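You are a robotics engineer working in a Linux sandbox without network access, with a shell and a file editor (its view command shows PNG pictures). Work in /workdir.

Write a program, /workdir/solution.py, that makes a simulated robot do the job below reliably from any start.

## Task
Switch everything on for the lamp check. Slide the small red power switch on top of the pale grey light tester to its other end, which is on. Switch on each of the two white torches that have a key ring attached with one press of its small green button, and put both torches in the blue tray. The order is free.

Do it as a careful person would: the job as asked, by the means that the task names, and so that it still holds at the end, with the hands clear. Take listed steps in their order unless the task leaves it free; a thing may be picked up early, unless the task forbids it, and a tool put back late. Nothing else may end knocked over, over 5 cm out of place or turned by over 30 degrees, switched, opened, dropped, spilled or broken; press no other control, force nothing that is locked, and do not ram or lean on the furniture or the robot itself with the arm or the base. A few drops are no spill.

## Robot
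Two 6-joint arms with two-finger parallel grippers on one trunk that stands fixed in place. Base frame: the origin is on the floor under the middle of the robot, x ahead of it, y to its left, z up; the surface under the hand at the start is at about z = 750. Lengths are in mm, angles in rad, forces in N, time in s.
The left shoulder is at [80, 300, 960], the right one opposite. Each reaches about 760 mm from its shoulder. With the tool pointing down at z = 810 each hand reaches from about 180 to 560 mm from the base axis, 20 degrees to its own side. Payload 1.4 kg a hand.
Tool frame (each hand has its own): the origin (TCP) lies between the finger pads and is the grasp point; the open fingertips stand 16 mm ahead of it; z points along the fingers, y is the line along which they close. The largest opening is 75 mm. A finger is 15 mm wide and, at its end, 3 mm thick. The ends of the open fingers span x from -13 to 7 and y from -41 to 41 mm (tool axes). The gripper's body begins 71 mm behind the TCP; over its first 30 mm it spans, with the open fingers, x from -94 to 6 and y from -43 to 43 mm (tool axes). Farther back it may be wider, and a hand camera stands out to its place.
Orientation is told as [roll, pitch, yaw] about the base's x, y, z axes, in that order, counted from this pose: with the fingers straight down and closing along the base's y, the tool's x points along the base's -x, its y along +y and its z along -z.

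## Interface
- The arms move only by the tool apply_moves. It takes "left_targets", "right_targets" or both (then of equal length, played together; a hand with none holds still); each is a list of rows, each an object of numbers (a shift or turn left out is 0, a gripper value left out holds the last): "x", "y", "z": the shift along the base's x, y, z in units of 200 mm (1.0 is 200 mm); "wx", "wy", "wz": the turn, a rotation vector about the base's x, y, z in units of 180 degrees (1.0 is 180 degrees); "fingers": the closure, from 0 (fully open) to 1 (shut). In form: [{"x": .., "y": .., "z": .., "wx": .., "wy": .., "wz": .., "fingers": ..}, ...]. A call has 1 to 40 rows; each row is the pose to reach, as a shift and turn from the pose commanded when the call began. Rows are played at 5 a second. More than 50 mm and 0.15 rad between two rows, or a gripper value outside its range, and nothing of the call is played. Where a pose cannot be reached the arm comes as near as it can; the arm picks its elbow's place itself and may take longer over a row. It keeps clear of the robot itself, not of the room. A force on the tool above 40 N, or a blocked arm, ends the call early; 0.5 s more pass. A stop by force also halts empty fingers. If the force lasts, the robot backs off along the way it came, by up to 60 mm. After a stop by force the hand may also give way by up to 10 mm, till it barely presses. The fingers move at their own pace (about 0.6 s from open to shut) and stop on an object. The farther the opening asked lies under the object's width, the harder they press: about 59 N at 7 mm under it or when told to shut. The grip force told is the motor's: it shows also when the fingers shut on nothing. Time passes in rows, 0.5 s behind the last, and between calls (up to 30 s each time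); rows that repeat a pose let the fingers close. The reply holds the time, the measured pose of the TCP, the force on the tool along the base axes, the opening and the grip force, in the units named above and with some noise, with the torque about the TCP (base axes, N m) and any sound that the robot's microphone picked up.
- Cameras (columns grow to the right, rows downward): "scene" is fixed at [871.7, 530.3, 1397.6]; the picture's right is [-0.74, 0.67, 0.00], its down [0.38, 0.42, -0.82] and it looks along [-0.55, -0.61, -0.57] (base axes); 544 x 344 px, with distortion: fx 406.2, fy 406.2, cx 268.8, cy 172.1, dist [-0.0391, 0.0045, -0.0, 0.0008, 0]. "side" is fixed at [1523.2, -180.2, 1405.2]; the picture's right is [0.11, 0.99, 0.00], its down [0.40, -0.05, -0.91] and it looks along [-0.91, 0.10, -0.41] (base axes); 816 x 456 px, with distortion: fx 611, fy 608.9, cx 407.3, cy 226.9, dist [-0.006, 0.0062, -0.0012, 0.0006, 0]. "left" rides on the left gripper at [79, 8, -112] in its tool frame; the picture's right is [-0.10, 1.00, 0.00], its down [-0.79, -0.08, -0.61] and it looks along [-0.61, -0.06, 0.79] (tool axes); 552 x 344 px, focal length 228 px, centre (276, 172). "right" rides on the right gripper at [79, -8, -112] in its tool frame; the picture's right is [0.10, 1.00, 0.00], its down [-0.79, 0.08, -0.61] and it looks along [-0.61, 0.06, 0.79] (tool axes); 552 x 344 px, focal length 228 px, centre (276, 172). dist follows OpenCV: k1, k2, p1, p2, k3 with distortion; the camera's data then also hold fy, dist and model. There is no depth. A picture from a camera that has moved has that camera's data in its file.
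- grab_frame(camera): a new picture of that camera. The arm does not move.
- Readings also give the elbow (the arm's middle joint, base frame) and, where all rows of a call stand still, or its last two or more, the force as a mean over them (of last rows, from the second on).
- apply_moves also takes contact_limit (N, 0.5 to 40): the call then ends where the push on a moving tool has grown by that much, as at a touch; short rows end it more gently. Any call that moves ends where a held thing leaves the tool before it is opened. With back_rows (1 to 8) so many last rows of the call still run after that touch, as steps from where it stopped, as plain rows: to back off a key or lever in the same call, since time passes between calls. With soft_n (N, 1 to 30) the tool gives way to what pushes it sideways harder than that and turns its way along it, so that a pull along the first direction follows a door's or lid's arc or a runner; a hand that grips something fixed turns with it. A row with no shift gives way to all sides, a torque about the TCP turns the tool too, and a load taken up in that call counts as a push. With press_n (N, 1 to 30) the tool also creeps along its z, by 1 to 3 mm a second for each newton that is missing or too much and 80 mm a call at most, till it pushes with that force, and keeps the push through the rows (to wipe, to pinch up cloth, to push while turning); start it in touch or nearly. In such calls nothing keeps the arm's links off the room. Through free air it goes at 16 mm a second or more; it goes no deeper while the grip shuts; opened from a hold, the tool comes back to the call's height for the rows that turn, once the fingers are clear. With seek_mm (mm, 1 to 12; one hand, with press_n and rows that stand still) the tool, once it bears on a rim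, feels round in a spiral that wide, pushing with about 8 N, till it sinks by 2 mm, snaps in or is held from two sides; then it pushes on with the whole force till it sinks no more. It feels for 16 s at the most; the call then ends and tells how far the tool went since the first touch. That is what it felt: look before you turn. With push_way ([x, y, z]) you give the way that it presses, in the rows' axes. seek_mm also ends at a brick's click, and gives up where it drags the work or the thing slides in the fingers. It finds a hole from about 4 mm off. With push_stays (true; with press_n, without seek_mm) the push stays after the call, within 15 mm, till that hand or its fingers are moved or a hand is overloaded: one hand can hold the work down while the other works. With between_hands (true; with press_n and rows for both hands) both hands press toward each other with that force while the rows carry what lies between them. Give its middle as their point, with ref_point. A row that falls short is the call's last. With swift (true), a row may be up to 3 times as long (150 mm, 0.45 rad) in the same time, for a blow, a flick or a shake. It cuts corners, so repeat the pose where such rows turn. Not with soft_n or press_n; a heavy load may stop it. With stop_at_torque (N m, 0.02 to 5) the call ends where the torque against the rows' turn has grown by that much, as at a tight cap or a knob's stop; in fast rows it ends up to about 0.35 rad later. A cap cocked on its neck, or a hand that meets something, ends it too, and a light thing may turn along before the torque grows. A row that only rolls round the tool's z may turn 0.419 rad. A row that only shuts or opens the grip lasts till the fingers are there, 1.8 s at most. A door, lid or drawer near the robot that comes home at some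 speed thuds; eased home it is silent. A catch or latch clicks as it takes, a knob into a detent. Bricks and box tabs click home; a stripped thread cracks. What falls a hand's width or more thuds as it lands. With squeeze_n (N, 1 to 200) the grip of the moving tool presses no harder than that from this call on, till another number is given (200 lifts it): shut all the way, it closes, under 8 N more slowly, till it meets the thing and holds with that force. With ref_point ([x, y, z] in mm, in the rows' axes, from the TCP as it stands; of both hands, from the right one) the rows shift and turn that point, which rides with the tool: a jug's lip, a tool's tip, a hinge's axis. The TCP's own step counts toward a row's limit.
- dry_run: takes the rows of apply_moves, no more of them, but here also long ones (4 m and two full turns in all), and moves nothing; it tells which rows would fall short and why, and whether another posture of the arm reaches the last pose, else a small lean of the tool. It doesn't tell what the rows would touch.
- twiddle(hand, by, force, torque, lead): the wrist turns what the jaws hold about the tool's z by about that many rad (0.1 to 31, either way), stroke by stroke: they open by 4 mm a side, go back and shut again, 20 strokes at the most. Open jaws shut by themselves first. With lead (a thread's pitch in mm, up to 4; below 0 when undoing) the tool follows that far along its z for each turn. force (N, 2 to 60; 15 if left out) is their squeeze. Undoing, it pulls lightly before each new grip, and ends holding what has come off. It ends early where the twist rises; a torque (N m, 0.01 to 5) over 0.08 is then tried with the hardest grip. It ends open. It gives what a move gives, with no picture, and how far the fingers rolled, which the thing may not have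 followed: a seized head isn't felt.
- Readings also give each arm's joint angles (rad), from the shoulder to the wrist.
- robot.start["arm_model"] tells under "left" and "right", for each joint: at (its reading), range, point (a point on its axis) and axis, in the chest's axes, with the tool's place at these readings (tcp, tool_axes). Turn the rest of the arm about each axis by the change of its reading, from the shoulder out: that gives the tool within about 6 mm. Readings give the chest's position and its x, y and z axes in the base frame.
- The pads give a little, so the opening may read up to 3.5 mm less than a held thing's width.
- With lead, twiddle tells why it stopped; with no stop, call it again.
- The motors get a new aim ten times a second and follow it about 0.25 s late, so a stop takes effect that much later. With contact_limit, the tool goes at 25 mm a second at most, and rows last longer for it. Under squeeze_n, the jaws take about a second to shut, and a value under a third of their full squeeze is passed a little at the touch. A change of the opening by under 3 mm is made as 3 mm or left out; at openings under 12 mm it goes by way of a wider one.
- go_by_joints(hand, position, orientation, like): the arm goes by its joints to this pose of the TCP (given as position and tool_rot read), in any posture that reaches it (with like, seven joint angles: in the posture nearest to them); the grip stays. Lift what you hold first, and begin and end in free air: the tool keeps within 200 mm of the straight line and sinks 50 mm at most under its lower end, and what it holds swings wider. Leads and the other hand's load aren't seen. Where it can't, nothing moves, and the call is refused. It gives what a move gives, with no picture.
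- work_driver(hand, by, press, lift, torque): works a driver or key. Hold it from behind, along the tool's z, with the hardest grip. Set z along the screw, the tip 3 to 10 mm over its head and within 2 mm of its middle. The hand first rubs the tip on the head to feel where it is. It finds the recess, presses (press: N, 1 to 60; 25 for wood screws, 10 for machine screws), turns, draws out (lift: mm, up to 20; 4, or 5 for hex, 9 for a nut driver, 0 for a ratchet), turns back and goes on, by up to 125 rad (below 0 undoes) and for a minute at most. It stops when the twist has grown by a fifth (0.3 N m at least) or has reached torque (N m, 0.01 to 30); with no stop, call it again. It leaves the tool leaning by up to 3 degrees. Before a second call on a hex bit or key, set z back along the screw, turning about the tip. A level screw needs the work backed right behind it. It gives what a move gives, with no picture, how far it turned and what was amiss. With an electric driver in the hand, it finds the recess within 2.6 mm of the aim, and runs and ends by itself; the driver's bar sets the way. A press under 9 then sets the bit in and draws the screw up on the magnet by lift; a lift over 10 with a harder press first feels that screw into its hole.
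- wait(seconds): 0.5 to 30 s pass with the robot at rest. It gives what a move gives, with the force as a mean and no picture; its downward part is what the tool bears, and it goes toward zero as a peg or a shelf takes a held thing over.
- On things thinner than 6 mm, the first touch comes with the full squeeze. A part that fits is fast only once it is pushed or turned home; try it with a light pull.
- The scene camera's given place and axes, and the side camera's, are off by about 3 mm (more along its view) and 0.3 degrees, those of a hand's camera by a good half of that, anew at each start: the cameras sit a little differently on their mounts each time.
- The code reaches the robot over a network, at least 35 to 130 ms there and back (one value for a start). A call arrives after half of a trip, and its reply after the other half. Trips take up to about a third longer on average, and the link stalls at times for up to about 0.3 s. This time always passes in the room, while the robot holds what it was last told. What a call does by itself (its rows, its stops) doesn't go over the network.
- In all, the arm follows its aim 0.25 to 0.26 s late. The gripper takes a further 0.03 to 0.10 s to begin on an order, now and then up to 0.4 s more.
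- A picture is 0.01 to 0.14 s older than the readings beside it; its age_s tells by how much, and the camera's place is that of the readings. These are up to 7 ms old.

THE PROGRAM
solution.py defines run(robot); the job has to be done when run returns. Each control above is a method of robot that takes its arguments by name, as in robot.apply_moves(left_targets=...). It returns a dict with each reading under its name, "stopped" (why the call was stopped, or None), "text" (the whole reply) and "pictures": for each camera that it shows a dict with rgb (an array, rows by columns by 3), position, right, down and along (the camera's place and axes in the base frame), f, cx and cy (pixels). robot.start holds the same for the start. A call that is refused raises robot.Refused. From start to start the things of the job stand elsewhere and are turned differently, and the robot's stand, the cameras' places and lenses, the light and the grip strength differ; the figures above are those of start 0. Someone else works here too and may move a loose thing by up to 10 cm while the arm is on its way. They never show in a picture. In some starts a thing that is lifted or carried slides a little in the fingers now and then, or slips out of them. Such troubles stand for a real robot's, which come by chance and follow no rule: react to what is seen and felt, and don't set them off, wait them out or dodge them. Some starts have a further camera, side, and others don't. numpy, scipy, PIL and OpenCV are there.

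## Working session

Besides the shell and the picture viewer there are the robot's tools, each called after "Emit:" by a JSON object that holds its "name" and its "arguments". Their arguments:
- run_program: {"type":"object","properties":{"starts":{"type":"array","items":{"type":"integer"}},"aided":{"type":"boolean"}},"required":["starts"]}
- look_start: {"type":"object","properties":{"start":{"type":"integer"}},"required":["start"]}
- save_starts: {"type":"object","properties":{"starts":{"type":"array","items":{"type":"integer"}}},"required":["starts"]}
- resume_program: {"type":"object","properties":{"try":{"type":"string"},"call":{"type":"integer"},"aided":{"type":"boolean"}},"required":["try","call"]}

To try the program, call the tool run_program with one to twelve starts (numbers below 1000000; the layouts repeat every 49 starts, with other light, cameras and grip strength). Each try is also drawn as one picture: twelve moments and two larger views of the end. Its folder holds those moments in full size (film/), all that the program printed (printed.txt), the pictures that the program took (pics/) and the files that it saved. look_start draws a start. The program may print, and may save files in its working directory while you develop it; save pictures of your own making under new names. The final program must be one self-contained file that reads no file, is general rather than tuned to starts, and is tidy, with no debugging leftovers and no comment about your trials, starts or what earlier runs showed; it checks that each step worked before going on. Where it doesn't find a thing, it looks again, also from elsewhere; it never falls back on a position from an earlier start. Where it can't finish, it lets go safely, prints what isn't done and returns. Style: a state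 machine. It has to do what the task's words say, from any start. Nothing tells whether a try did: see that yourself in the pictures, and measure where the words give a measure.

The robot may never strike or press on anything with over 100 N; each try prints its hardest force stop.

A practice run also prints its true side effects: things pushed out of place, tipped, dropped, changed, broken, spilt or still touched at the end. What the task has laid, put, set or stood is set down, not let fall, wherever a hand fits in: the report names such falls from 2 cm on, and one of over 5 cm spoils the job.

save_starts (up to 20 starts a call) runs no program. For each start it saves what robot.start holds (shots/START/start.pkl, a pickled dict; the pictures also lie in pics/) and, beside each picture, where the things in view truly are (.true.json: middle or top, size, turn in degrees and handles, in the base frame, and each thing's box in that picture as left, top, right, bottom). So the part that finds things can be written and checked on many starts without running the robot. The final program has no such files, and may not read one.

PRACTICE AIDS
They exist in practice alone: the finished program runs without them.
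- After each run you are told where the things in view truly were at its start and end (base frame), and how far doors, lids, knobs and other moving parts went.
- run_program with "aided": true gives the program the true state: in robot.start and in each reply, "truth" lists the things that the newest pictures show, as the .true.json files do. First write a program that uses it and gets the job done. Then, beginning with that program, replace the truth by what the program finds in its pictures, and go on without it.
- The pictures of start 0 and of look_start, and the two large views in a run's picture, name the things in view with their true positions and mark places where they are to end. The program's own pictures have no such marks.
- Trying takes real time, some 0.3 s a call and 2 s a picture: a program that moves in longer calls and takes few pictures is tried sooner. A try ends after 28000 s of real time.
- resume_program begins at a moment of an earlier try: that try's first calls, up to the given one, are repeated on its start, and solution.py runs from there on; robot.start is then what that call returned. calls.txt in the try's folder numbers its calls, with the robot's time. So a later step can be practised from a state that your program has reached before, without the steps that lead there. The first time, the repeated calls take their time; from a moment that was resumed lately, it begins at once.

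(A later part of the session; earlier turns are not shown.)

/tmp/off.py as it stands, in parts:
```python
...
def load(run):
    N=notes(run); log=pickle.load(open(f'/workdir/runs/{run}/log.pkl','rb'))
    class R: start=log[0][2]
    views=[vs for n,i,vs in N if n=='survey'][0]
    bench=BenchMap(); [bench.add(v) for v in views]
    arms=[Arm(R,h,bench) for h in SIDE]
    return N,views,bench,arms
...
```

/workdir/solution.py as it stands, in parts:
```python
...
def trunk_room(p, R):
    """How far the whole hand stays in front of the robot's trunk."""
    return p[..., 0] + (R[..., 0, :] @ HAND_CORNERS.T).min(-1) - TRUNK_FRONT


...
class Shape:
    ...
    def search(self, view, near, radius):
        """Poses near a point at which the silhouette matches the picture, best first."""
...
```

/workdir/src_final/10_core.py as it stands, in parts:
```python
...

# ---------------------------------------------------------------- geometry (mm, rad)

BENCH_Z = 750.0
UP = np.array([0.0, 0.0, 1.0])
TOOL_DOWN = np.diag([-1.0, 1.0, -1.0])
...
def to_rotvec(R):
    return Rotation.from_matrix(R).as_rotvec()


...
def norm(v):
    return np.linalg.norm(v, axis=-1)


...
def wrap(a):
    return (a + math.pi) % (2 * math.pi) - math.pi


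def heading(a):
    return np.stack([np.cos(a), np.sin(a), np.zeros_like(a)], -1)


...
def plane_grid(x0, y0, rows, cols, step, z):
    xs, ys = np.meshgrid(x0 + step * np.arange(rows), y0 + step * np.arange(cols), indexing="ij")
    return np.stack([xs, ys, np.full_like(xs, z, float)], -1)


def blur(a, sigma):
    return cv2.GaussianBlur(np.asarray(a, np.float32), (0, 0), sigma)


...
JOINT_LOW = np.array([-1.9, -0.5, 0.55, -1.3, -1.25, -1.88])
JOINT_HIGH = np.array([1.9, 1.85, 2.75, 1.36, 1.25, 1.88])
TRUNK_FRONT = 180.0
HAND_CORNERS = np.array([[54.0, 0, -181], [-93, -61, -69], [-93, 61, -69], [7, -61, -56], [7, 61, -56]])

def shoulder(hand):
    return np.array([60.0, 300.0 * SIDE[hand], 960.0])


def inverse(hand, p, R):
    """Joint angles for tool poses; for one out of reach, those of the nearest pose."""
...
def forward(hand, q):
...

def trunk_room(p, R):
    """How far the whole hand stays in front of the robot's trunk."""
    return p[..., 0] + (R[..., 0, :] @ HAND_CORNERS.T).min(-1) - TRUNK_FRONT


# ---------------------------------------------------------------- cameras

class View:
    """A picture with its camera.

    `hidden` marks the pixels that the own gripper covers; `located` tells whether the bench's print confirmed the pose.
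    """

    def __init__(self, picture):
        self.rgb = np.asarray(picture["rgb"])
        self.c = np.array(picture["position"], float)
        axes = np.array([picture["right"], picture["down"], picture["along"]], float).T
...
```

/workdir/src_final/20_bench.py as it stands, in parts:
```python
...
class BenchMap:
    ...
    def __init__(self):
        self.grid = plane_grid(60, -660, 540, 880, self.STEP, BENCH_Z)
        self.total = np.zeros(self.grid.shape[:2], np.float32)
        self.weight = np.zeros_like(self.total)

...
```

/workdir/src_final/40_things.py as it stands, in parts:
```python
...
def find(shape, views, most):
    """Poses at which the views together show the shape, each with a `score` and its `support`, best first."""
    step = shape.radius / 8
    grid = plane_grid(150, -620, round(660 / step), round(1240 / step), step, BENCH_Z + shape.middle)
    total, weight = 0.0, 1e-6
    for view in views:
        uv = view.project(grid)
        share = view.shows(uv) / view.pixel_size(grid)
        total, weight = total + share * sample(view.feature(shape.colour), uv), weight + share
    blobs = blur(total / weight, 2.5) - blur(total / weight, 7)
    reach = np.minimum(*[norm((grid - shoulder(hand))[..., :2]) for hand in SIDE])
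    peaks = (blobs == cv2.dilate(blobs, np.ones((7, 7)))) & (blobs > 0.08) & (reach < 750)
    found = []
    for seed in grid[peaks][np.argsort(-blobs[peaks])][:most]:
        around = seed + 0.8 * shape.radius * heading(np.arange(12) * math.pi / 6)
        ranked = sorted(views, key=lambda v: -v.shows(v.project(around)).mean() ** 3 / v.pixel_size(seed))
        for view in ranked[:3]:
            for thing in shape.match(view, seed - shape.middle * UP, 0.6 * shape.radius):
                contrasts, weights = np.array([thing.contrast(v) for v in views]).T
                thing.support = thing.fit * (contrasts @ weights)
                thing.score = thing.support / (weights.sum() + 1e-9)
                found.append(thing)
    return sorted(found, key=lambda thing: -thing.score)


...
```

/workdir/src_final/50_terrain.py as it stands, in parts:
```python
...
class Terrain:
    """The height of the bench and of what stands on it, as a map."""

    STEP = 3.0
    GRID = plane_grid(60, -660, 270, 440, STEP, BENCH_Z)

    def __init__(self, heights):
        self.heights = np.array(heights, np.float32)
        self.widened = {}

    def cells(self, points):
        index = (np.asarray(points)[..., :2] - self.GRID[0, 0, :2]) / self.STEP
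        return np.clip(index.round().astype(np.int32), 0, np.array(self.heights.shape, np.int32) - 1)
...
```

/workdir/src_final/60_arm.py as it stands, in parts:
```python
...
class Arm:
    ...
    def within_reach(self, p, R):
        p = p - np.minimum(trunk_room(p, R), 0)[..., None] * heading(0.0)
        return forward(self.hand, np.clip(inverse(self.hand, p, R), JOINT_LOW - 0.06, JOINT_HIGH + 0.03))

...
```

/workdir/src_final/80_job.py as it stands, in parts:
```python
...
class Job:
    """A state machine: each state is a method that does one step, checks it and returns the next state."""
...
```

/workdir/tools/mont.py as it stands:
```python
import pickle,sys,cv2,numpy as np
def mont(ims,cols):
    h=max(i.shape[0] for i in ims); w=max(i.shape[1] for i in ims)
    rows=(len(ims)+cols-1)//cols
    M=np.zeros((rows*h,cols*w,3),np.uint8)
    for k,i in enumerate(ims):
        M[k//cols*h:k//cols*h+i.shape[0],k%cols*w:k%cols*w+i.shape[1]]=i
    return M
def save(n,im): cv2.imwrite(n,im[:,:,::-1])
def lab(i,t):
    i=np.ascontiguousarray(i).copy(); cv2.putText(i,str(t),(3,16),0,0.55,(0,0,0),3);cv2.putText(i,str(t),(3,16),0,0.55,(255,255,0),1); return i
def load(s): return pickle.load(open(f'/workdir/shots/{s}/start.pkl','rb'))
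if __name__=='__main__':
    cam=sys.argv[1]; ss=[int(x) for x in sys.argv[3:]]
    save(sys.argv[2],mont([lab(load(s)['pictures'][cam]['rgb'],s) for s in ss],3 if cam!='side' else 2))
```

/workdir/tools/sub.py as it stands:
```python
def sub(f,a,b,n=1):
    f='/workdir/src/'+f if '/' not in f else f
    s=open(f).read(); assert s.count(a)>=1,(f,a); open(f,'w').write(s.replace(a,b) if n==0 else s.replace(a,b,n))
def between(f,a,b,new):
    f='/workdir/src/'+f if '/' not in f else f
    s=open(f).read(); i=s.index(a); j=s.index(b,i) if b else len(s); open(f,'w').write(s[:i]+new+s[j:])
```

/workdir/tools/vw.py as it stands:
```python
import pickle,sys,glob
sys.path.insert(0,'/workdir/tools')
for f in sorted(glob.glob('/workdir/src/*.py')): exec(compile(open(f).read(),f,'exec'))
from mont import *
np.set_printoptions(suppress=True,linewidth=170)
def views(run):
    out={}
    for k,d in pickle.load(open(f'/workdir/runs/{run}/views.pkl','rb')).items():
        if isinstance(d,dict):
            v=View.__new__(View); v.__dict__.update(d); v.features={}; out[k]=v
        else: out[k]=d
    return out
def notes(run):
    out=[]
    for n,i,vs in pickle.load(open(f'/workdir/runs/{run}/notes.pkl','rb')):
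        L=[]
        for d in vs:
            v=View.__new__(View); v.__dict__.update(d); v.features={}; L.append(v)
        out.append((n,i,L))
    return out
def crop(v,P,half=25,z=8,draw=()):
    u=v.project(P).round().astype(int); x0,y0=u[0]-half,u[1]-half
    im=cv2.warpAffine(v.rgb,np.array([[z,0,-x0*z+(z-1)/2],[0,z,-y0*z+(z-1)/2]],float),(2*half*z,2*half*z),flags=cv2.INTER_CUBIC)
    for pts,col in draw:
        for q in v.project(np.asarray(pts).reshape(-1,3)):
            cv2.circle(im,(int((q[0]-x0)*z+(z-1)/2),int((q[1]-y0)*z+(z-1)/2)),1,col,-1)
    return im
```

```bash
cd /workdir; cp solution_040.py solution.py; cat > /tmp/pb.py <<'E'
exec(open('/workdir/tools/vw.py').read())
import re
out=pickle.load(open('/workdir/runs/042_start44/probe.pkl','rb'))
D=[]
for P,R,t,k in out:
    m=re.search(r"row (\d+): the arm would meet the robot's body",t)
    first=int(m.group(1))-1 if m else None
    D.append((P,R,first,k,t))
if __name__=='__main__':
  for P,R,first,k,t in D:
    if k[2]==10 or first is None and 'every' not in t:
        print(k,len(P), P[0].round(),P[-1].round(), None if first is None else (P[first].round(), trunk_room(P[first],R[first]).round()), '' if first is not None or 'every' in t else t[:130])
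E
python /tmp/pb.py
```

```text
(0, 770, 10, -90) 33 [460. 300. 770.] [236. 300. 770.] None 
(0, 770, 10, -45) 33 [460. 300. 770.] [236. 300. 770.] None 
(0, 770, 10, 0) 33 [460. 300. 770.] [236. 300. 770.] (array([264., 300., 770.]), np.float64(-1.0)) 
(0, 770, 10, 45) 33 [460. 300. 770.] [236. 300. 770.] (array([236., 300., 770.]), np.float64(-4.0)) 
(0, 770, 10, 90) 33 [460. 300. 770.] [236. 300. 770.] None 
(0, 825, 10, -90) 38 [460. 300. 825.] [201. 300. 825.] (array([215., 300., 825.]), np.float64(-26.0)) 
(0, 825, 10, -45) 38 [460. 300. 825.] [201. 300. 825.] (array([201., 300., 825.]), np.float64(-39.0)) 
(0, 825, 10, 0) 38 [460. 300. 825.] [201. 300. 825.] (array([236., 300., 825.]), np.float64(-29.0)) 
(0, 825, 10, 45) 38 [460. 300. 825.] [201. 300. 825.] (array([201., 300., 825.]), np.float64(-39.0)) 
(0, 825, 10, 90) 38 [460. 300. 825.] [201. 300. 825.] (array([215., 300., 825.]), np.float64(-26.0)) 
(0, 880, 10, -90) 38 [460. 300. 880.] [201. 300. 880.] None 
(0, 880, 10, -45) 38 [460. 300. 880.] [201. 300. 880.] None 
(0, 880, 10, 0) 38 [460. 300. 880.] [201. 300. 880.] (array([236., 300., 880.]), np.float64(-29.0)) 
(0, 880, 10, 45) 38 [460. 300. 880.] [201. 300. 880.] None 
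(0, 880, 10, 90) 38 [460. 300. 880.] [201. 300. 880.] None 
(20, 770, 10, -90) 33 [436. 437. 770.] [225. 360. 770.] (array([225., 360., 770.]), np.float64(-18.0)) 
(20, 770, 10, -45) 33 [436. 437. 770.] [225. 360. 770.] (array([252., 370., 770.]), np.float64(-5.0)) 
(20, 770, 10, 0) 33 [436. 437. 770.] [225. 360. 770.] (array([258., 372., 770.]), np.float64(-1.0)) 
(20, 770, 10, 45) 33 [436. 437. 770.] [225. 360. 770.] None 
(20, 770, 10, 90) 33 [436. 437. 770.] [225. 360. 770.] (array([245., 367., 770.]), np.float64(-19.0)) 
(20, 825, 10, -90) 38 [436. 437. 825.] [192. 348. 825.] (array([212., 355., 825.]), np.float64(-31.0)) 
(20, 825, 10, -45) 38 [436. 437. 825.] [192. 348. 825.] (array([192., 348., 825.]), np.float64(-64.0)) 
(20, 825, 10, 0) 38 [436. 437. 825.] [192. 348. 825.] (array([225., 360., 825.]), np.float64(-34.0)) 
(20, 825, 10, 45) 38 [436. 437. 825.] [192. 348. 825.] (array([212., 355., 825.]), np.float64(-30.0)) 
(20, 825, 10, 90) 38 [436. 437. 825.] [192. 348. 825.] (array([219., 358., 825.]), np.float64(-46.0)) 
(20, 880, 10, -90) 38 [436. 437. 880.] [192. 348. 880.] None 
(20, 880, 10, -45) 38 [436. 437. 880.] [192. 348. 880.] None 
(20, 880, 10, 0) 38 [436. 437. 880.] [192. 348. 880.] (array([225., 360., 880.]), np.float64(-34.0)) 
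(20, 880, 10, 45) 38 [436. 437. 880.] [192. 348. 880.] None 
(20, 880, 10, 90) 38 [436. 437. 880.] [192. 348. 880.] None 
(35, 770, 10, -90) 33 [388. 529. 770.] [204. 401. 770.] (array([221., 413., 770.]), np.float64(-18.0)) 
(35, 770, 10, -45) 33 [388. 529. 770.] [204. 401. 770.] (array([221., 413., 770.]), np.float64(-42.0)) 
(35, 770, 10, 0) 33 [388. 529. 770.] [204. 401. 770.] (array([244., 429., 770.]), np.float64(-5.0)) 
(35, 770, 10, 45) 33 [388. 529. 770.] [204. 401. 770.] (array([221., 413., 770.]), np.float64(-22.0)) 
(35, 770, 10, 90) 33 [388. 529. 770.] [204. 401. 770.] (array([239., 425., 770.]), np.float64(-37.0)) 
(35, 825, 10, -90) 38 [388. 529. 825.] [176. 381. 825.] (array([210., 405., 825.]), np.float64(-30.0)) 
(35, 825, 10, -45) 38 [388. 529. 825.] [176. 381. 825.] (array([181., 385., 825.]), np.float64(-82.0)) 
(35, 825, 10, 0) 38 [388. 529. 825.] [176. 381. 825.] (array([204., 401., 825.]), np.float64(-45.0)) 
(35, 825, 10, 45) 38 [388. 529. 825.] [176. 381. 825.] (array([216., 409., 825.]), np.float64(-27.0)) 
(35, 825, 10, 90) 38 [388. 529. 825.] [176. 381. 825.] (array([221., 413., 825.]), np.float64(-54.0)) 
(35, 880, 10, -90) 38 [388. 529. 880.] [176. 381. 880.] None 
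(35, 880, 10, -45) 38 [388. 529. 880.] [176. 381. 880.] None 
(35, 880, 10, 0) 38 [388. 529. 880.] [176. 381. 880.] (array([204., 401., 880.]), np.float64(-45.0)) 
(35, 880, 10, 45) 38 [388. 529. 880.] [176. 381. 880.] None 
(35, 880, 10, 90) 38 [388. 529. 880.] [176. 381. 880.] None 
(50, 770, 10, -90) 33 [317. 606. 770.] [173. 435. 770.] (array([205., 472., 770.]), np.float64(-40.0)) 
(50, 770, 10, -45) 33 [317. 606. 770.] [173. 435. 770.] (array([178., 440., 770.]), np.float64(-87.0)) 
(50, 770, 10, 0) 33 [317. 606. 770.] [173. 435. 770.] (array([227., 499., 770.]), np.float64(-10.0)) 
(50, 770, 10, 45) 33 [317. 606. 770.] [173. 435. 770.] (array([187., 451., 770.]), np.float64(-61.0)) 
(50, 770, 10, 90) 33 [317. 606. 770.] [173. 435. 770.] (array([205., 472., 770.]), np.float64(-76.0)) 
(50, 825, 10, -90) 38 [317. 606. 825.] [151. 408. 825.] (array([200., 467., 825.]), np.float64(-45.0)) 
(50, 825, 10, -45) 38 [317. 606. 825.] [151. 408. 825.] (array([169., 429., 825.]), np.float64(-96.0)) 
(50, 825, 10, 0) 38 [317. 606. 825.] [151. 408. 825.] (array([173., 435., 825.]), np.float64(-64.0)) 
(50, 825, 10, 45) 38 [317. 606. 825.] [151. 408. 825.] (array([182., 446., 825.]), np.float64(-66.0)) 
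(50, 825, 10, 90) 38 [317. 606. 825.] [151. 408. 825.] (array([200., 467., 825.]), np.float64(-80.0)) 
(50, 880, 10, -90) 38 [317. 606. 880.] [151. 408. 880.] None 
(50, 880, 10, -45) 38 [317. 606. 880.] [151. 408. 880.] None 
(50, 880, 10, 0) 38 [317. 606. 880.] [151. 408. 880.] (array([173., 435., 880.]), np.float64(-64.0)) 
(50, 880, 10, 45) 38 [317. 606. 880.] [151. 408. 880.] None 
(50, 880, 10, 90) 38 [317. 606. 880.] [151. 408. 880.] None 
(65, 770, 10, -90) 33 [229. 663. 770.] [134. 460. 770.] (array([152., 498., 770.]), np.float64(-105.0)) 
(65, 770, 10, -45) 33 [229. 663. 770.] [134. 460. 770.] (array([149., 491., 770.]), np.float64(-110.0)) 
(65, 770, 10, 0) 33 [229. 663. 770.] [134. 460. 770.] (array([164., 523., 770.]), np.float64(-78.0)) 
(65, 770, 10, 45) 33 [229. 663. 770.] [134. 460. 770.] (array([137., 466., 770.]), np.float64(-127.0)) 
(65, 770, 10, 90) 33 [229. 663. 770.] [134. 460. 770.] (array([149., 491., 770.]), np.float64(-129.0)) 
(65, 825, 10, -90) 38 [229. 663. 825.] [120. 428. 825.] (array([149., 491., 825.]), np.float64(-108.0)) 
(65, 825, 10, -45) 38 [229. 663. 825.] [120. 428. 825.] (array([146., 485., 825.]), np.float64(-113.0)) 
(65, 825, 10, 0) 38 [229. 663. 825.] [120. 428. 825.] (array([134., 460., 825.]), np.float64(-108.0)) 
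(65, 825, 10, 45) 38 [229. 663. 825.] [120. 428. 825.] (array([134., 460., 825.]), np.float64(-130.0)) 
(65, 825, 10, 90) 38 [229. 663. 825.] [120. 428. 825.] (array([146., 485., 825.]), np.float64(-132.0)) 
(65, 880, 10, -90) 38 [229. 663. 880.] [120. 428. 880.] None 
(65, 880, 10, -45) 38 [229. 663. 880.] [120. 428. 880.] None 
(65, 880, 10, 0) 38 [229. 663. 880.] [120. 428. 880.] (array([134., 460., 880.]), np.float64(-108.0)) 
(65, 880, 10, 45) 38 [229. 663. 880.] [120. 428. 880.] None 
(65, 880, 10, 90) 38 [229. 663. 880.] [120. 428. 880.] None 
(80, 770, 10, -90) 33 [129. 694. 770.] [ 91. 473. 770.] (array([ 95., 501., 770.]), np.float64(-168.0)) 
(80, 770, 10, -45) 33 [129. 694. 770.] [ 91. 473. 770.] (array([ 93., 487., 770.]), np.float64(-156.0)) 
(80, 770, 10, 0) 33 [129. 694. 770.] [ 91. 473. 770.] (array([100., 528., 770.]), np.float64(-143.0)) 
(80, 770, 10, 45) 33 [129. 694. 770.] [ 91. 473. 770.] (array([ 98., 515., 770.]), np.float64(-178.0)) 
(80, 770, 10, 90) 33 [129. 694. 770.] [ 91. 473. 770.] (array([ 94., 494., 770.]), np.float64(-175.0)) 
(80, 825, 10, -90) 38 [129. 694. 825.] [ 84. 439. 825.] (array([ 93., 487., 825.]), np.float64(-170.0)) 
(80, 825, 10, -45) 38 [129. 694. 825.] [ 84. 439. 825.] (array([ 92., 480., 825.]), np.float64(-158.0)) 
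(80, 825, 10, 0) 38 [129. 694. 825.] [ 84. 439. 825.] (array([ 91., 473., 825.]), np.float64(-152.0)) 
(80, 825, 10, 45) 38 [129. 694. 825.] [ 84. 439. 825.] (array([ 89., 466., 825.]), np.float64(-186.0)) 
(80, 825, 10, 90) 38 [129. 694. 825.] [ 84. 439. 825.] (array([ 92., 480., 825.]), np.float64(-177.0)) 
(80, 880, 10, -90) 38 [129. 694. 880.] [ 84. 439. 880.] (array([ 84., 439., 880.]), np.float64(-179.0)) 
(80, 880, 10, -45) 38 [129. 694. 880.] [ 84. 439. 880.] None 
(80, 880, 10, 0) 38 [129. 694. 880.] [ 84. 439. 880.] (array([ 91., 473., 880.]), np.float64(-152.0)) 
(80, 880, 10, 45) 38 [129. 694. 880.] [ 84. 439. 880.] None 
(80, 880, 10, 90) 38 [129. 694. 880.] [ 84. 439. 880.] (array([ 84., 439., 880.]), np.float64(-185.0)) 
(95, 770, -15, 90) 8 [ 25. 698. 770.] [ 29. 650. 770.] None left hand would fall short: row 1, 2, 3, 4, 5, 6, 7, 8 (row 1: joint 6 at its end (1 is at the shoulder); short by 153.0 mm and 2.
(95, 770, 10, -90) 33 [ 25. 698. 770.] [ 45. 475. 770.] (array([ 43., 489., 770.]), np.float64(-221.0)) 
(95, 770, 10, -45) 33 [ 25. 698. 770.] [ 45. 475. 770.] (array([ 42., 510., 770.]), np.float64(-196.0)) 
(95, 770, 10, 0) 33 [ 25. 698. 770.] [ 45. 475. 770.] (array([ 40., 531., 770.]), np.float64(-208.0)) 
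(95, 770, 10, 45) 33 [ 25. 698. 770.] [ 45. 475. 770.] (array([ 43., 496., 770.]), np.float64(-237.0)) 
(95, 770, 10, 90) 33 [ 25. 698. 770.] [ 45. 475. 770.] None left hand would fall short: row 1, 2, 3, 4, 5, 6, 7, 8, 9, 10, 11, 12, 13, 14, 15, 16, 17, 18, 19, 20, 21, 22, 23, 24, 25, 26, 27,
(95, 770, 33, 90) 29 [ 25. 698. 770.] [ 42. 503. 770.] None left hand would fall short: row 1, 2, 3, 4, 5, 6, 7, 8, 9, 10, 11, 12, 13, 14, 15, 16, 17, 18, 19, 20, 21, 22, 23, 24, 25, 26, 27,
(95, 825, -15, 90) 8 [ 25. 698. 825.] [ 29. 650. 825.] None left hand would fall short: row 1, 2, 3, 4, 5, 6, 7, 8 (row 1: joint 6 at its end (1 is at the shoulder); short by 137.0 mm and 2.
(95, 825, 10, -90) 38 [ 25. 698. 825.] [ 48. 440. 825.] (array([ 44., 482., 825.]), np.float64(-220.0)) 
(95, 825, 10, -45) 38 [ 25. 698. 825.] [ 48. 440. 825.] (array([ 45., 468., 825.]), np.float64(-192.0)) 
(95, 825, 10, 0) 38 [ 25. 698. 825.] [ 48. 440. 825.] (array([ 45., 475., 825.]), np.float64(-203.0)) 
(95, 825, 10, 45) 38 [ 25. 698. 825.] [ 48. 440. 825.] (array([ 45., 475., 825.]), np.float64(-236.0)) 
(95, 825, 10, 90) 38 [ 25. 698. 825.] [ 48. 440. 825.] None left hand would fall short: row 1, 2, 3, 4, 5, 6, 7, 8, 9, 10, 11, 12, 13, 14, 15, 16, 17, 18, 19, 20, 21, 22, 23, 24, 25, 26, 27,
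(95, 825, 33, 90) 29 [ 25. 698. 825.] [ 42. 503. 825.] None left hand would fall short: row 1, 2, 3, 4, 5, 6, 7, 8, 9, 10, 11, 12, 13, 14, 15, 16, 17, 18, 19, 20, 21, 22, 23, 24, 25, 26, 27,
(95, 880, -15, 90) 8 [ 25. 698. 880.] [ 29. 650. 880.] None left hand would fall short: row 1, 2, 3, 4, 5, 6, 7, 8 (row 1: joint 6 at its end (1 is at the shoulder); short by 130.0 mm and 2.
(95, 880, 10, -90) 38 [ 25. 698. 880.] [ 48. 440. 880.] (array([ 48., 440., 880.]), np.float64(-217.0)) 
(95, 880, 10, -45) 38 [ 25. 698. 880.] [ 48. 440. 880.] None 
(95, 880, 10, 0) 38 [ 25. 698. 880.] [ 48. 440. 880.] (array([ 45., 475., 880.]), np.float64(-203.0)) 
(95, 880, 10, 45) 38 [ 25. 698. 880.] [ 48. 440. 880.] None 
(95, 880, 10, 90) 38 [ 25. 698. 880.] [ 48. 440. 880.] None left hand would fall short: row 1, 2, 3, 4, 5, 6, 7, 8, 9, 10, 11, 12, 13, 14, 15, 16, 17, 18, 19, 20, 21, 22, 23, 24, 25, 26, 27,
(95, 880, 33, 90) 29 [ 25. 698. 880.] [ 42. 503. 880.] None left hand would fall short: row 1, 2, 3, 4, 5, 6, 7, 8, 9, 10, 11, 12, 13, 14, 15, 16, 17, 18, 19, 20, 21, 22, 23, 24, 25, 26, 27,
```

```bash
cd /workdir; ls runs/*/probe.pkl; python - <<'E'
import json,glob
for s in list(range(30))+[44]:
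    T={}
    for f in glob.glob(f'/workdir/shots/{s}/pics/*.true.json'):
        for t in json.load(open(f))['things']: T[(t['name'],tuple(t['centre']))]=t
    g=lambda n:[(tuple(int(x) for x in t['centre'][:2]),t.get('yaw')) for (k,c),t in T.items() if k==n]
    print(s,'tester',g('light tester'),'slider',g('tester power slider')[0][0],'torch',g('torch'),'tray',g('blue parts tray'),'press',[x[0] for x in g('press ram')])
E
```

```text
runs/020_start28/probe.pkl
runs/042_start44/probe.pkl
0 tester [((490, 250), -90.0)] slider (547, 221) torch [((423, 75), 155.0), ((645, 36), -44.0)] tray [((383, -273), 144.0)] press [(690, 470)]
1 tester [((440, 300), -90.0)] slider (497, 271) torch [((374, 215), 58.0), ((508, -9), 126.0)] tray [((361, -96), -120.0)] press [(640, 520)]
2 tester [((490, 200), -90.0)] slider (547, 171) torch [((510, -7), -67.0), ((651, -103), -110.0), ((640, 570), 159.0)] tray [((498, -299), 90.0)] press [(690, 420)]
3 tester [((490, 300), -90.0)] slider (547, 271) torch [((465, 28), -134.0), ((588, 14), -130.0)] tray [((498, -249), 102.0)] press [(690, 520)]
4 tester [((440, 250), -90.0)] slider (497, 221) torch [((412, 174), -19.0), ((540, 93), 13.0)] tray [((329, -147), 106.0)] press [(640, 470)]
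5 tester [((490, 200), -90.0)] slider (547, 171) torch [((376, -88), 140.0), ((541, 25), 167.0), ((640, 570), 159.0)] tray [((456, -327), 23.0)] press [(690, 420)]
6 tester [((540, 300), -90.0)] slider (597, 271) torch [((459, 136), 95.0), ((606, 153), 114.0)] tray [((560, -134), -120.0)] press [(740, 520)]
7 tester [((540, 250), -90.0)] slider (597, 221) torch [((508, 78), 166.0), ((639, -42), -56.0)] tray [((563, -257), -84.0)] press [(740, 470)]
8 tester [((440, 300), -90.0)] slider (497, 271) torch [((386, 82), 64.0), ((519, 100), -103.0)] tray [((444, -115), 85.0)] press [(640, 520)]
9 tester [((540, 300), -90.0)] slider (597, 271) torch [((470, 118), -135.0), ((663, 129), 9.0)] tray [((487, -79), -79.0)] press [(740, 520)]
10 tester [((490, 200), -90.0)] slider (547, 171) torch [((368, -116), 165.0), ((595, -58), 166.0), ((640, 570), 159.0)] tray [((373, -343), 83.0)] press [(690, 420)]
11 tester [((540, 200), -90.0)] slider (597, 171) torch [((529, 45), -134.0), ((627, 108), -1.0), ((690, 570), 159.0)] tray [((479, -300), 118.0)] press [(740, 420)]
12 tester [((440, 250), -90.0)] slider (497, 221) torch [((337, 24), 61.0), ((473, -108), -172.0)] tray [((438, -306), -146.0)] press [(640, 470)]
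13 tester [((440, 250), -90.0)] slider (497, 221) torch [((390, -23), -17.0), ((549, -59), 74.0)] tray [((444, -291), 164.0)] press [(640, 470)]
14 tester [((540, 250), -90.0)] slider (597, 221) torch [((520, -125), -143.0), ((604, -21), 134.0)] tray [((544, -307), 135.0)] press [(740, 470)]
15 tester [((440, 250), -90.0)] slider (497, 221) torch [((466, 132), -50.0), ((459, -54), 23.0)] tray [((368, -315), -1.0)] press [(640, 470)]
16 tester [((490, 250), -90.0)] slider (547, 221) torch [((529, 4), -91.0), ((594, -140), -172.0)] tray [((403, -192), -38.0)] press []
17 tester [((490, 250), -90.0)] slider (547, 221) torch [((459, 50), -165.0), ((599, 150), -66.0)] tray [((427, -326), -142.0)] press [(690, 470)]
18 tester [((540, 200), -90.0)] slider (597, 171) torch [((526, 92), 157.0), ((598, -45), 52.0), ((690, 570), 159.0)] tray [((434, -260), 151.0)] press [(740, 420)]
19 tester [((490, 200), -90.0)] slider (547, 171) torch [((360, -31), 99.0), ((596, -88), 29.0), ((640, 570), 159.0)] tray [((454, -297), 120.0)] press [(690, 420)]
20 tester [((490, 250), -90.0)] slider (547, 221) torch [((417, -44), 13.0), ((596, 45), 4.0)] tray [((377, -264), -77.0)] press [(690, 470)]
21 tester [((540, 300), -90.0)] slider (597, 271) torch [((508, 104), -79.0), ((649, 215), 64.0)] tray [((418, -97), 170.0)] press [(740, 520)]
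22 tester [((540, 200), -90.0)] slider (597, 171) torch [((455, 24), -72.0), ((578, 49), 110.0), ((690, 570), 159.0)] tray [((563, -211), -35.0)] press [(740, 420)]
23 tester [((440, 250), -90.0)] slider (497, 221) torch [((363, 41), -111.0), ((553, 147), 158.0)] tray [((297, -144), 116.0)] press [(640, 470)]
24 tester [((490, 250), -90.0)] slider (547, 221) torch [((399, 123), -16.0), ((594, 135), -49.0)] tray [((463, -200), -81.0)] press [(690, 470)]
25 tester [((490, 300), -90.0)] slider (547, 271) torch [((374, 94), -87.0), ((572, -16), 93.0)] tray [((450, -214), 8.0)] press [(690, 520)]
26 tester [((490, 300), -90.0)] slider (547, 271) torch [((372, 8), 123.0), ((507, 48), 58.0)] tray [((505, -190), -7.0)] press [(690, 520)]
27 tester [((311, 240), -45.0)] slider (372, 260) torch [((337, 80), -146.0), ((433, 201), 59.0)] tray [((588, -218), -68.0)] press [(297, 537)]
28 tester [((490, 200), -90.0)] slider (547, 171) torch [((389, -4), -103.0), ((515, 30), 88.0), ((640, 570), 159.0)] tray [((493, -180), 168.0)] press [(690, 420)]
29 tester [((540, 200), -90.0)] slider (597, 171) torch [((429, -102), 95.0), ((595, 4), -103.0), ((690, 570), 159.0)] tray [((467, -291), 1.0)] press [(740, 420)]
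44 tester [((134, 488), -45.0)] slider (195, 508) torch [((239, 329), -152.0), ((385, 400), 137.0)] tray [((378, 52), -139.0)] press [(120, 785)]
```

```bash
cd /workdir; cat > /tmp/fit.py <<'E'
exec(open('/workdir/tools/vw.py').read())
import re
D=[]
for f,sg in (('042_start44',1),('020_start28',-1)):
    for it in pickle.load(open(f'/workdir/runs/{f}/probe.pkl','rb')):
        P,R,t=it[:3]
        m=re.search(r"row (\d+): the arm would meet the robot's body",t)
        if not m and 'every row' not in t: continue
        first=int(m.group(1))-1 if m else None
        if first==0: continue
        P=P.copy(); R=np.array(R)
        if sg<0:
            M=np.diag([1,-1,1.]); P=P@M; R=M@R@M
        D.append((P,R,first))
hit=[(0.5*(P[f]+P[f-1]),R[f]) for P,R,f in D if f is not None]
free=[(P[i],R[i]) for P,R,f in D for i in ([len(P)-1] if f is None else [])]
HP,HR=map(np.array,zip(*hit)); FP,FR=map(np.array,zip(*free))
print(len(hit),len(free))
def box(q,lo,hi):
    d=np.maximum(lo-q,q-hi); return norm(np.maximum(d,0))+np.minimum(d.max(-1),0)
def room(p,R,x):
    X,Y,Z1,rho,Zc=x[:5]
    pts=x[5:].reshape(-1,4); 
    pts=np.vstack([pts,pts*[1,-1,1,1]])
    q=p[...,None,:]+pts[:,:3]@np.swapaxes(R,-1,-2)
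    a=box(q,np.array([-100,-Y,790]),np.array([X,Y,Z1]))
    d=np.stack([norm(q[...,:2]-[60,300])-rho,q[...,2]-Zc],-1)
    b=norm(np.maximum(d,0))+np.minimum(d.max(-1),0)
    return (np.minimum(a,b)-pts[:,3]).min(-1)
x0=np.r_[157,433,853,50,1000, [85,10,-112,20, 50,5,-170,15, -80,45,-75,15, -5,45,-70,15, -3,35,5,10, -20,40,-35,10, 30,10,-110,15, -44,10,-130,35]]
if __name__=='__main__':
    sc=np.r_[5,5,5,20,30,np.tile([15,15,20,8],8)]
    def res(x): return np.r_[room(HP,HR,x),np.minimum(room(FP,FR,x),0),(x-x0)/sc*2]
    r=least_squares(res,x0,loss='soft_l1',f_scale=3)
    x=r.x; print(x[:5].round()); print(x[5:].reshape(-1,4).round())
    e=room(HP,HR,x); print(np.percentile(e,[0,1,5,25,50,75,95,99,100]).round(1)); print(np.percentile(room(FP,FR,x),[0,1,5]).round(1))
    for i in np.argsort(-e)[:10]: print(HP[i].round(),(Rotation.from_matrix(HR[i] @ TOOL_DOWN).as_euler('ZXY', degrees=True).round() * [1, 1, -1]),e[i].round())
E
python /tmp/fit.py
```

```text
289 162
[ 156.  426.  853.   50. 1000.]
[[  98.    8. -116.   14.]
 [  50.    5. -170.   15.]
 [ -77.   35.  -65.   36.]
 [  -6.   46.  -46.   25.]
 [  -7.   29.    1.   24.]
 [ -37.   54.  -36.   15.]
 [  30.   10. -110.   15.]
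 [ -44.   10. -130.   35.]]
[-19.8  -8.7  -4.6  -1.1  -0.1   1.4   4.2   7.7  10.4]
[-3.6 -1.   0.3]
[103. 546. 770.] [125.   0.  33.] 10.0
[296.   0. 770.] [41.  0. 38.] 9.0
[248. 300. 860.] [-0.  0. 10.] 8.0
[216. 200. 860.] [-21.   0.  10.] 8.0
[ 208. -100.  860.] [-147.    0.  -15.] 7.0
[236. 423. 770.] [-55.   0.  33.] 6.0
[299. 467. 770.] [35.  0. 33.] 6.0
[ 304. -100.  770.] [33.  0. 38.] 6.0
[224. 415. 770.] [-55.   0.  10.] 5.0
[200. 300. 860.] [-45.   0.  10.] 5.0
```

```bash
cd /workdir; cat > /tmp/fit2.py <<'E'
exec(open('/tmp/fit.py').read().split("if __name__")[0])
def room(p,R,x):
    X,Y,rho=x[:3]
    pts=x[3:].reshape(-1,4); pts=np.vstack([pts,pts*[1,-1,1,1]])
    q=p[...,None,:]+pts[:,:3]@np.swapaxes(R,-1,-2)
    d=np.abs(q)-[X,Y,853]
    a=norm(np.maximum(d,0))+np.minimum(d.max(-1),0)
    b=norm(np.abs(q[...,:2])-[60,300])-rho
    return (np.minimum(a,b)-pts[:,3]).min(-1)
x0=np.r_[156,426,50,[98,0,-116,20, -77,35,-65,36, -6,46,-46,25, -7,29,1,24]]
sc=np.r_[1,1,20,np.tile([15,15,20,8],4)]
sc[4]=0.1
def res(x):
    e=room(HP,HR,x); return np.r_[np.where(e>0,e*2,e*0.5),0.5*np.minimum(room(FP,FR,x),0),(x-x0)/sc*2]
x=least_squares(res,x0,loss='soft_l1',f_scale=4).x.round(); print(x[:3]); print(x[3:].reshape(-1,4))
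e=room(HP,HR,x); print(np.percentile(e,[0,1,5,25,50,75,95,99,100]).round(1)); print(np.percentile(room(FP,FR,x),[0,1,5]).round(1))
for i in np.argsort(-e)[:6]: print(HP[i].round(),(Rotation.from_matrix(HR[i] @ TOOL_DOWN).as_euler('ZXY', degrees=True).round() * [1, 1, -1]),e[i].round())
E
python /tmp/fit2.py
```

```text
289 162/tmp/fit2.py:14: RuntimeWarning: invalid value encountered in divide
  e=room(HP,HR,x); return np.r_[np.where(e>0,e*2,e*0.5),0.5*np.minimum(room(FP,FR,x),0),(x-x0)/sc*2]
/tmp/fit2.py:14: RuntimeWarning: divide by zero encountered in divide
  e=room(HP,HR,x); return np.r_[np.where(e>0,e*2,e*0.5),0.5*np.minimum(room(FP,FR,x),0),(x-x0)/sc*2]
Traceback (most recent call last):
  File "/tmp/fit2.py", line 15, in <module>
    x=least_squares(res,x0,loss='soft_l1',f_scale=4).x.round(); print(x[:3]); print(x[3:].reshape(-1,4))
      ~~~~~~~~~~~~~^^^^^^^^^^^^^^^^^^^^^^^^^^^^^^^^^
ValueError: Residuals are not finite in the initial point.
```

```bash
cd /workdir; sed -i 's/^sc=np.r_\[1,1,20,/sc=np.r_[1.,1,20,/; s/^x0=np.r_\[156,/x0=np.r_[156.,/' /tmp/fit2.py; python /tmp/fit2.py
```

```text
289 162
[156. 424.  52.]
[[  85.    0. -124.   27.]
 [ -67.   18.  -67.   56.]
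 [ -13.   40.  -50.   36.]
 [  -3.   35.    6.   21.]]
[-21.  -14.2  -9.2  -4.7  -2.6  -0.8   1.7   4.    5.9]
[-10.4  -7.5  -2. ]
[216. 200. 860.] [-21.   0.  10.] 6.0
[296.   0. 770.] [41.  0. 38.] 5.0
[151. 494. 825.] [-25.   0.  10.] 4.0
[224. 415. 825.] [125.   0.  10.] 4.0
[248. 300. 860.] [-0.  0. 10.] 4.0
[192. 300. 860.] [ -0.   0. -15.] 3.0
```

```bash
cd /workdir; python - <<'E'
import sys; sys.path.insert(0,'tools')
from sub import *
between('10_core.py','TRUNK_FRONT = 180.0','\n\ndef shoulder','''# The trunk: the upper front corner of the beam that bears the arms, and the radius of the shoulders on it.
BEAM_CORNER, SHOULDER_RADIUS = np.array([162.0, 430.0, 859.0]), 58.0
# The hand as balls round its camera, body and fingers: tool x, y, z and radius.
HAND_BALLS = np.array([[85.0, 0, -124, 27], [-67, -18, -67, 56], [-67, 18, -67, 56], [-13, -40, -50, 36],
                       [-13, 40, -50, 36], [-3, -35, 6, 21], [-3, 35, 6, 21]])
''')
between('10_core.py','def trunk_room','\n\n# ------','''def trunk_room(p, R):
    """How far the whole hand stays from the robot's trunk, at these poses and above them."""
    middles = np.abs(p[..., None, :] + HAND_BALLS[:, :3] @ np.swapaxes(R, -1, -2))
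    outside = middles - BEAM_CORNER
    beam = norm(np.maximum(outside, 0)) + np.minimum(outside.max(-1), 0)
    shoulders = norm(middles[..., :2] - shoulder("left")[:2]) - SHOULDER_RADIUS
    return (np.minimum(beam, shoulders) - HAND_BALLS[:, 3]).min(-1)


def clear_of_trunk(p, R):
    """The positions, moved away from the line between the shoulders as far as the hand needs."""
    away = (p - np.clip(p, shoulder("right"), shoulder("left"))) * [1, 1, 0]
    for _ in range(3):
        p = p - (np.minimum(trunk_room(p, R), 0) / norm(away))[..., None] * away
    return p
''')
sub('60_arm.py','''        p = p - np.minimum(trunk_room(p, R), 0)[..., None] * heading(0.0)
        return forward(self.hand, np.clip(inverse(self.hand, p, R), JOINT_LOW - 0.06, JOINT_HIGH + 0.03))''','''        q = inverse(self.hand, clear_of_trunk(p, R), R)
        return forward(self.hand, np.clip(q, JOINT_LOW - 0.06, JOINT_HIGH + 0.03))''')
sub('20_bench.py','plane_grid(60, -660, 540, 880, self.STEP, BENCH_Z)','bench_grid(self.STEP)')
sub('50_terrain.py','plane_grid(60, -660, 270, 440, STEP, BENCH_Z)','bench_grid(STEP)')
sub('40_things.py','plane_grid(150, -620, round(660 / step), round(1240 / step), step, BENCH_Z + shape.middle)','bench_grid(step) + shape.middle * UP')
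sub('10_core.py','''def blur(a''','''def bench_grid(step):
    """Points in the bench's plane, over all that the hands reach and their cameras see from there."""
    return plane_grid(-30, -840, round(900 / step), round(1680 / step), step, BENCH_Z)


def blur(a''')
E
cat > /tmp/st.py <<'E'
exec(open('/workdir/tools/vw.py').read())
import json,time
def truth(s):
    T={}
    for f in glob.glob(f'/workdir/shots/{s}/pics/*.true.json'):
        for t in json.load(open(f))['things']: T[(t['name'],tuple(t['centre']))]=t
    return lambda n:[(tuple(int(x) for x in t['centre'][:2]),t.get('yaw')) for (k,c),t in T.items() if k==n]
def job(s):
    class R: start=load(s)
    return Job(R)
if __name__=='__main__':
  for s in map(int,sys.argv[1:]):
    t=time.time(); J=job(s); S=J.scene
    g=truth(s); print(s,round(time.time()-t,1),'TRUE',g('light tester'),g('torch'),g('blue parts tray'))
    print('   ',[(t.p.round(1)[:2], round(math.degrees(wrap(t.yaw)), 1)) if t else None for t in [S.tester,S.tray]+[t.pose for t in S.torches]],[(a.shift.round(1),np.degrees(to_rotvec(a.twist)).round(1)) for a in J.arms])
E
python /tmp/st.py 44 93 142 191 240 289 27 0
```

```text
chart scene 2 (array([ 4.7, -0.1, -0.6]), array([-0.07, -0.11, -0.39]))
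chart side 2 (array([ 6.8, -3.5,  3.6]), array([ 0.28, -0.05, -0.19]))
      cand [385. 402. 750.] 138 0.77 0.95 False
      cand [237. 331. 750.] -151 0.64 0.96 False
44 8.3 TRUE [((134, 488), -45.0)] [((239, 329), -152.0), ((385, 400), 137.0)] [((378, 52), -139.0)]
    [(array([134.7, 491.8]), 44.8), (array([377. ,  52.7]), 130.5), (array([385.4, 402.2]), 138.2), (array([237.3, 330.5]), -151.2)] [(array([0., 0., 0.]), array([-1.5,  0. , -2. ])), (array([0., 0., 0.]), array([-0.7, -1.2, -2.9]))]
chart scene 2 (array([ -2.7, -13.7,  -6.2]), array([ 0.98, -0.21, -0.5 ]))
chart side 2 (array([  6.6, -11.7,  10.8]), array([ 0.12, -0.21, -0.37]))
      cand [385. 402. 750.] 140 0.72 0.16 False
      cand [382. 403. 750.] 139 0.68 0.16 False
      cand [240. 333. 750.] -151 0.61 0.82 False
      cand [377. 409. 750.] -37 0.42 0.13 False
      cand [448. 538. 750.] 147 0.4 0.12 False
      cand [369. 408. 750.] -34 0.37 0.12 False
      cand [348. 532. 750.] 81 0.37 0.11 False
      cand [347. 538. 750.] -98 0.35 0.21 False
      cand [681. 642. 750.] 147 0.34 0.19 False
      cand [677. 643. 750.] 141 0.29 0.22 False
93 8.7 TRUE [((134, 488), -45.0)] [((239, 329), -152.0), ((384, 400), 140.0)] [((378, 52), -139.0)]
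    [(array([136. , 491.9]), 46.0), (array([376.4,  53.2]), -49.9), (array([239.7, 332.6]), -151.4)] [(array([-0.,  0.,  0.]), array([-1.2,  0.2, -1.7])), (array([-0.,  0.,  0.]), array([-0.7, -1.2, -2.5]))]
chart scene 2 (array([ -8.9,  -7.1, -11.8]), array([ 0.53, -0.21, -0.55]))
chart side 2 (array([ 0.2, -9.9,  5.4]), array([ 0.09, -0.19, -0.61]))
      cand [384. 400. 750.] 141 0.72 0.24 False
      cand [240. 331. 750.] -153 0.58 0.79 False
      cand [382. 401. 750.] 139 0.52 0.23 False
      cand [571. 656. 750.] 57 0.42 0.28 False
      cand [375. 408. 750.] -35 0.35 0.28 False
      cand [367. 407. 750.] -32 0.32 0.24 False
      cand [447. 535. 750.] 149 0.32 0.33 False
      cand [678. 640. 750.] 145 0.31 0.0 False
      cand [350. 529. 750.] 79 0.29 0.35 False
      cand [347. 536. 750.] -97 0.29 0.28 False
142 7.6 TRUE [((134, 488), -45.0)] [((239, 329), -152.0), ((384, 400), 140.0)] [((378, 52), -139.0)]
    [(array([135.8, 490.7]), 44.9), (array([376.2,  52.2]), 130.6), (array([240.2, 331. ]), -153.3)] [(array([0., 0., 0.]), array([-1.6, -0.1, -1.8])), (array([-0.,  0.,  0.]), array([-0.8, -1.1, -2.6]))]
chart scene 2 (array([ -8.2, -13.8, -22. ]), array([ 1.12, -0.23, -0.4 ]))
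chart side 2 None
      cand [385. 401. 750.] 140 0.73 0.92 False
      cand [240. 331. 750.] -150 0.55 0.83 False
191 8.1 TRUE [((134, 488), -45.0)] [((239, 329), -152.0), ((384, 400), 140.0)] [((378, 52), -139.0)]
    [(array([136.1, 490.9]), 45.1), (array([373.4,  56.8]), -49.6), (array([384.8, 401.3]), 139.9), (array([240.4, 330.7]), -150.1)] [(array([0., 0., 0.]), array([-1.5,  0.3, -1.8])), (array([0., 0., 0.]), array([-0.7, -1.2, -2.6]))]
chart scene 2 (array([ -0.6, -10.5, -11.3]), array([ 0.46,  0.36, -0.23]))
chart side 2 (array([-3.2, -4.6, -2.4]), array([ 0.01,  0.22, -0.43]))
      cand [385. 401. 750.] 141 0.72 0.81 False
      cand [240. 331. 750.] -152 0.61 0.81 False
240 8.1 TRUE [((134, 488), -45.0)] [((239, 329), -152.0), ((384, 400), 140.0)] [((378, 52), -139.0)]
    [(array([136.4, 491. ]), 45.2), (array([377.5,  53.1]), -49.3), (array([385.1, 401. ]), 140.5), (array([239.7, 331.1]), -152.0)] [(array([0., 0., 0.]), array([-1.5,  0.1, -1.5])), (array([0., 0., 0.]), array([-0.9, -1.3, -2.9]))]
chart scene 2 (array([ 2.9, -4. ,  3.1]), array([ 0.5 , -0.2 , -0.04]))
chart side 2 (array([ 9.9, -3.7,  4.5]), array([ 0.2 , -0.15, -0.18]))
      cand [385. 404. 750.] 138 0.67 0.02 False
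      cand [385. 403. 750.] 138 0.5 0.03 False
      cand [239. 333. 750.] -153 0.5 0.79 False
      cand [376. 412. 750.] -38 0.35 0.1 False
      cand [368. 411. 750.] -33 0.35 0.13 False
      cand [681. 642. 750.] 147 0.29 0.23 False
289 7.7 TRUE [((134, 488), -45.0)] [((239, 329), -152.0), ((386, 400), 138.0)] [((378, 52), -139.0)]
    [(array([136. , 491.7]), 46.2), (array([377.9,  53.7]), 130.6), (array([239.3, 333.4]), -153.5)] [(array([ 0.,  0., -0.]), array([-1.4,  0.2, -1.7])), (array([0., 0., 0.]), array([-0.9, -1.2, -3. ]))]
chart scene 2 (array([-8.6,  1. , -1.4]), array([ 0.04, -0.26,  0.23]))
chart side 2 (array([-3.8,  2.4,  0. ]), array([-0.12, -0.1 ,  0.14]))
      cand [431. 201. 750.] 60 0.71 0.95 False
      cand [337.  81. 750.] -146 0.7 0.84 False
27 8.9 TRUE [((311, 240), -45.0)] [((337, 80), -146.0), ((433, 201), 59.0)] [((588, -218), -68.0)]
    [(array([310.8, 241.2]), 44.7), (array([ 587.5, -217.7]), 21.4), (array([431.1, 201.3]), 59.9), (array([337.4,  81. ]), -145.7)] [(array([-0.,  0.,  0.]), array([-2. , -2.4, -3.3])), (array([0., 0., 0.]), array([-3.3,  1.4,  0.7]))]
chart scene 2 (array([-2.4, -0.5, -7.4]), array([-0.05, -0.03,  0.19]))
chart side 2 (array([-2. ,  3.1,  4.6]), array([ 0.02, -0.04,  0.21]))
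      cand [422.  75. 750.] 155 0.69 1.0 False
      cand [576. 725. 750.] -3 0.54 0.0 False
      cand [643.  38. 750.] -44 0.42 0.99 False
0 9.9 TRUE [((490, 250), -90.0)] [((423, 75), 155.0), ((645, 36), -44.0)] [((383, -273), 144.0)]
    [(array([491.6, 249.8]), 0.5), (array([ 382. , -272.1]), -125.6), (array([422. ,  74.9]), 155.2), (array([642.7,  37.7]), -44.5)] [(array([0., 0., 0.]), array([-0.9,  1.7, -0.3])), (array([ 0., -0.,  0.]), array([-1. , -1.3, -2.3]))]
```

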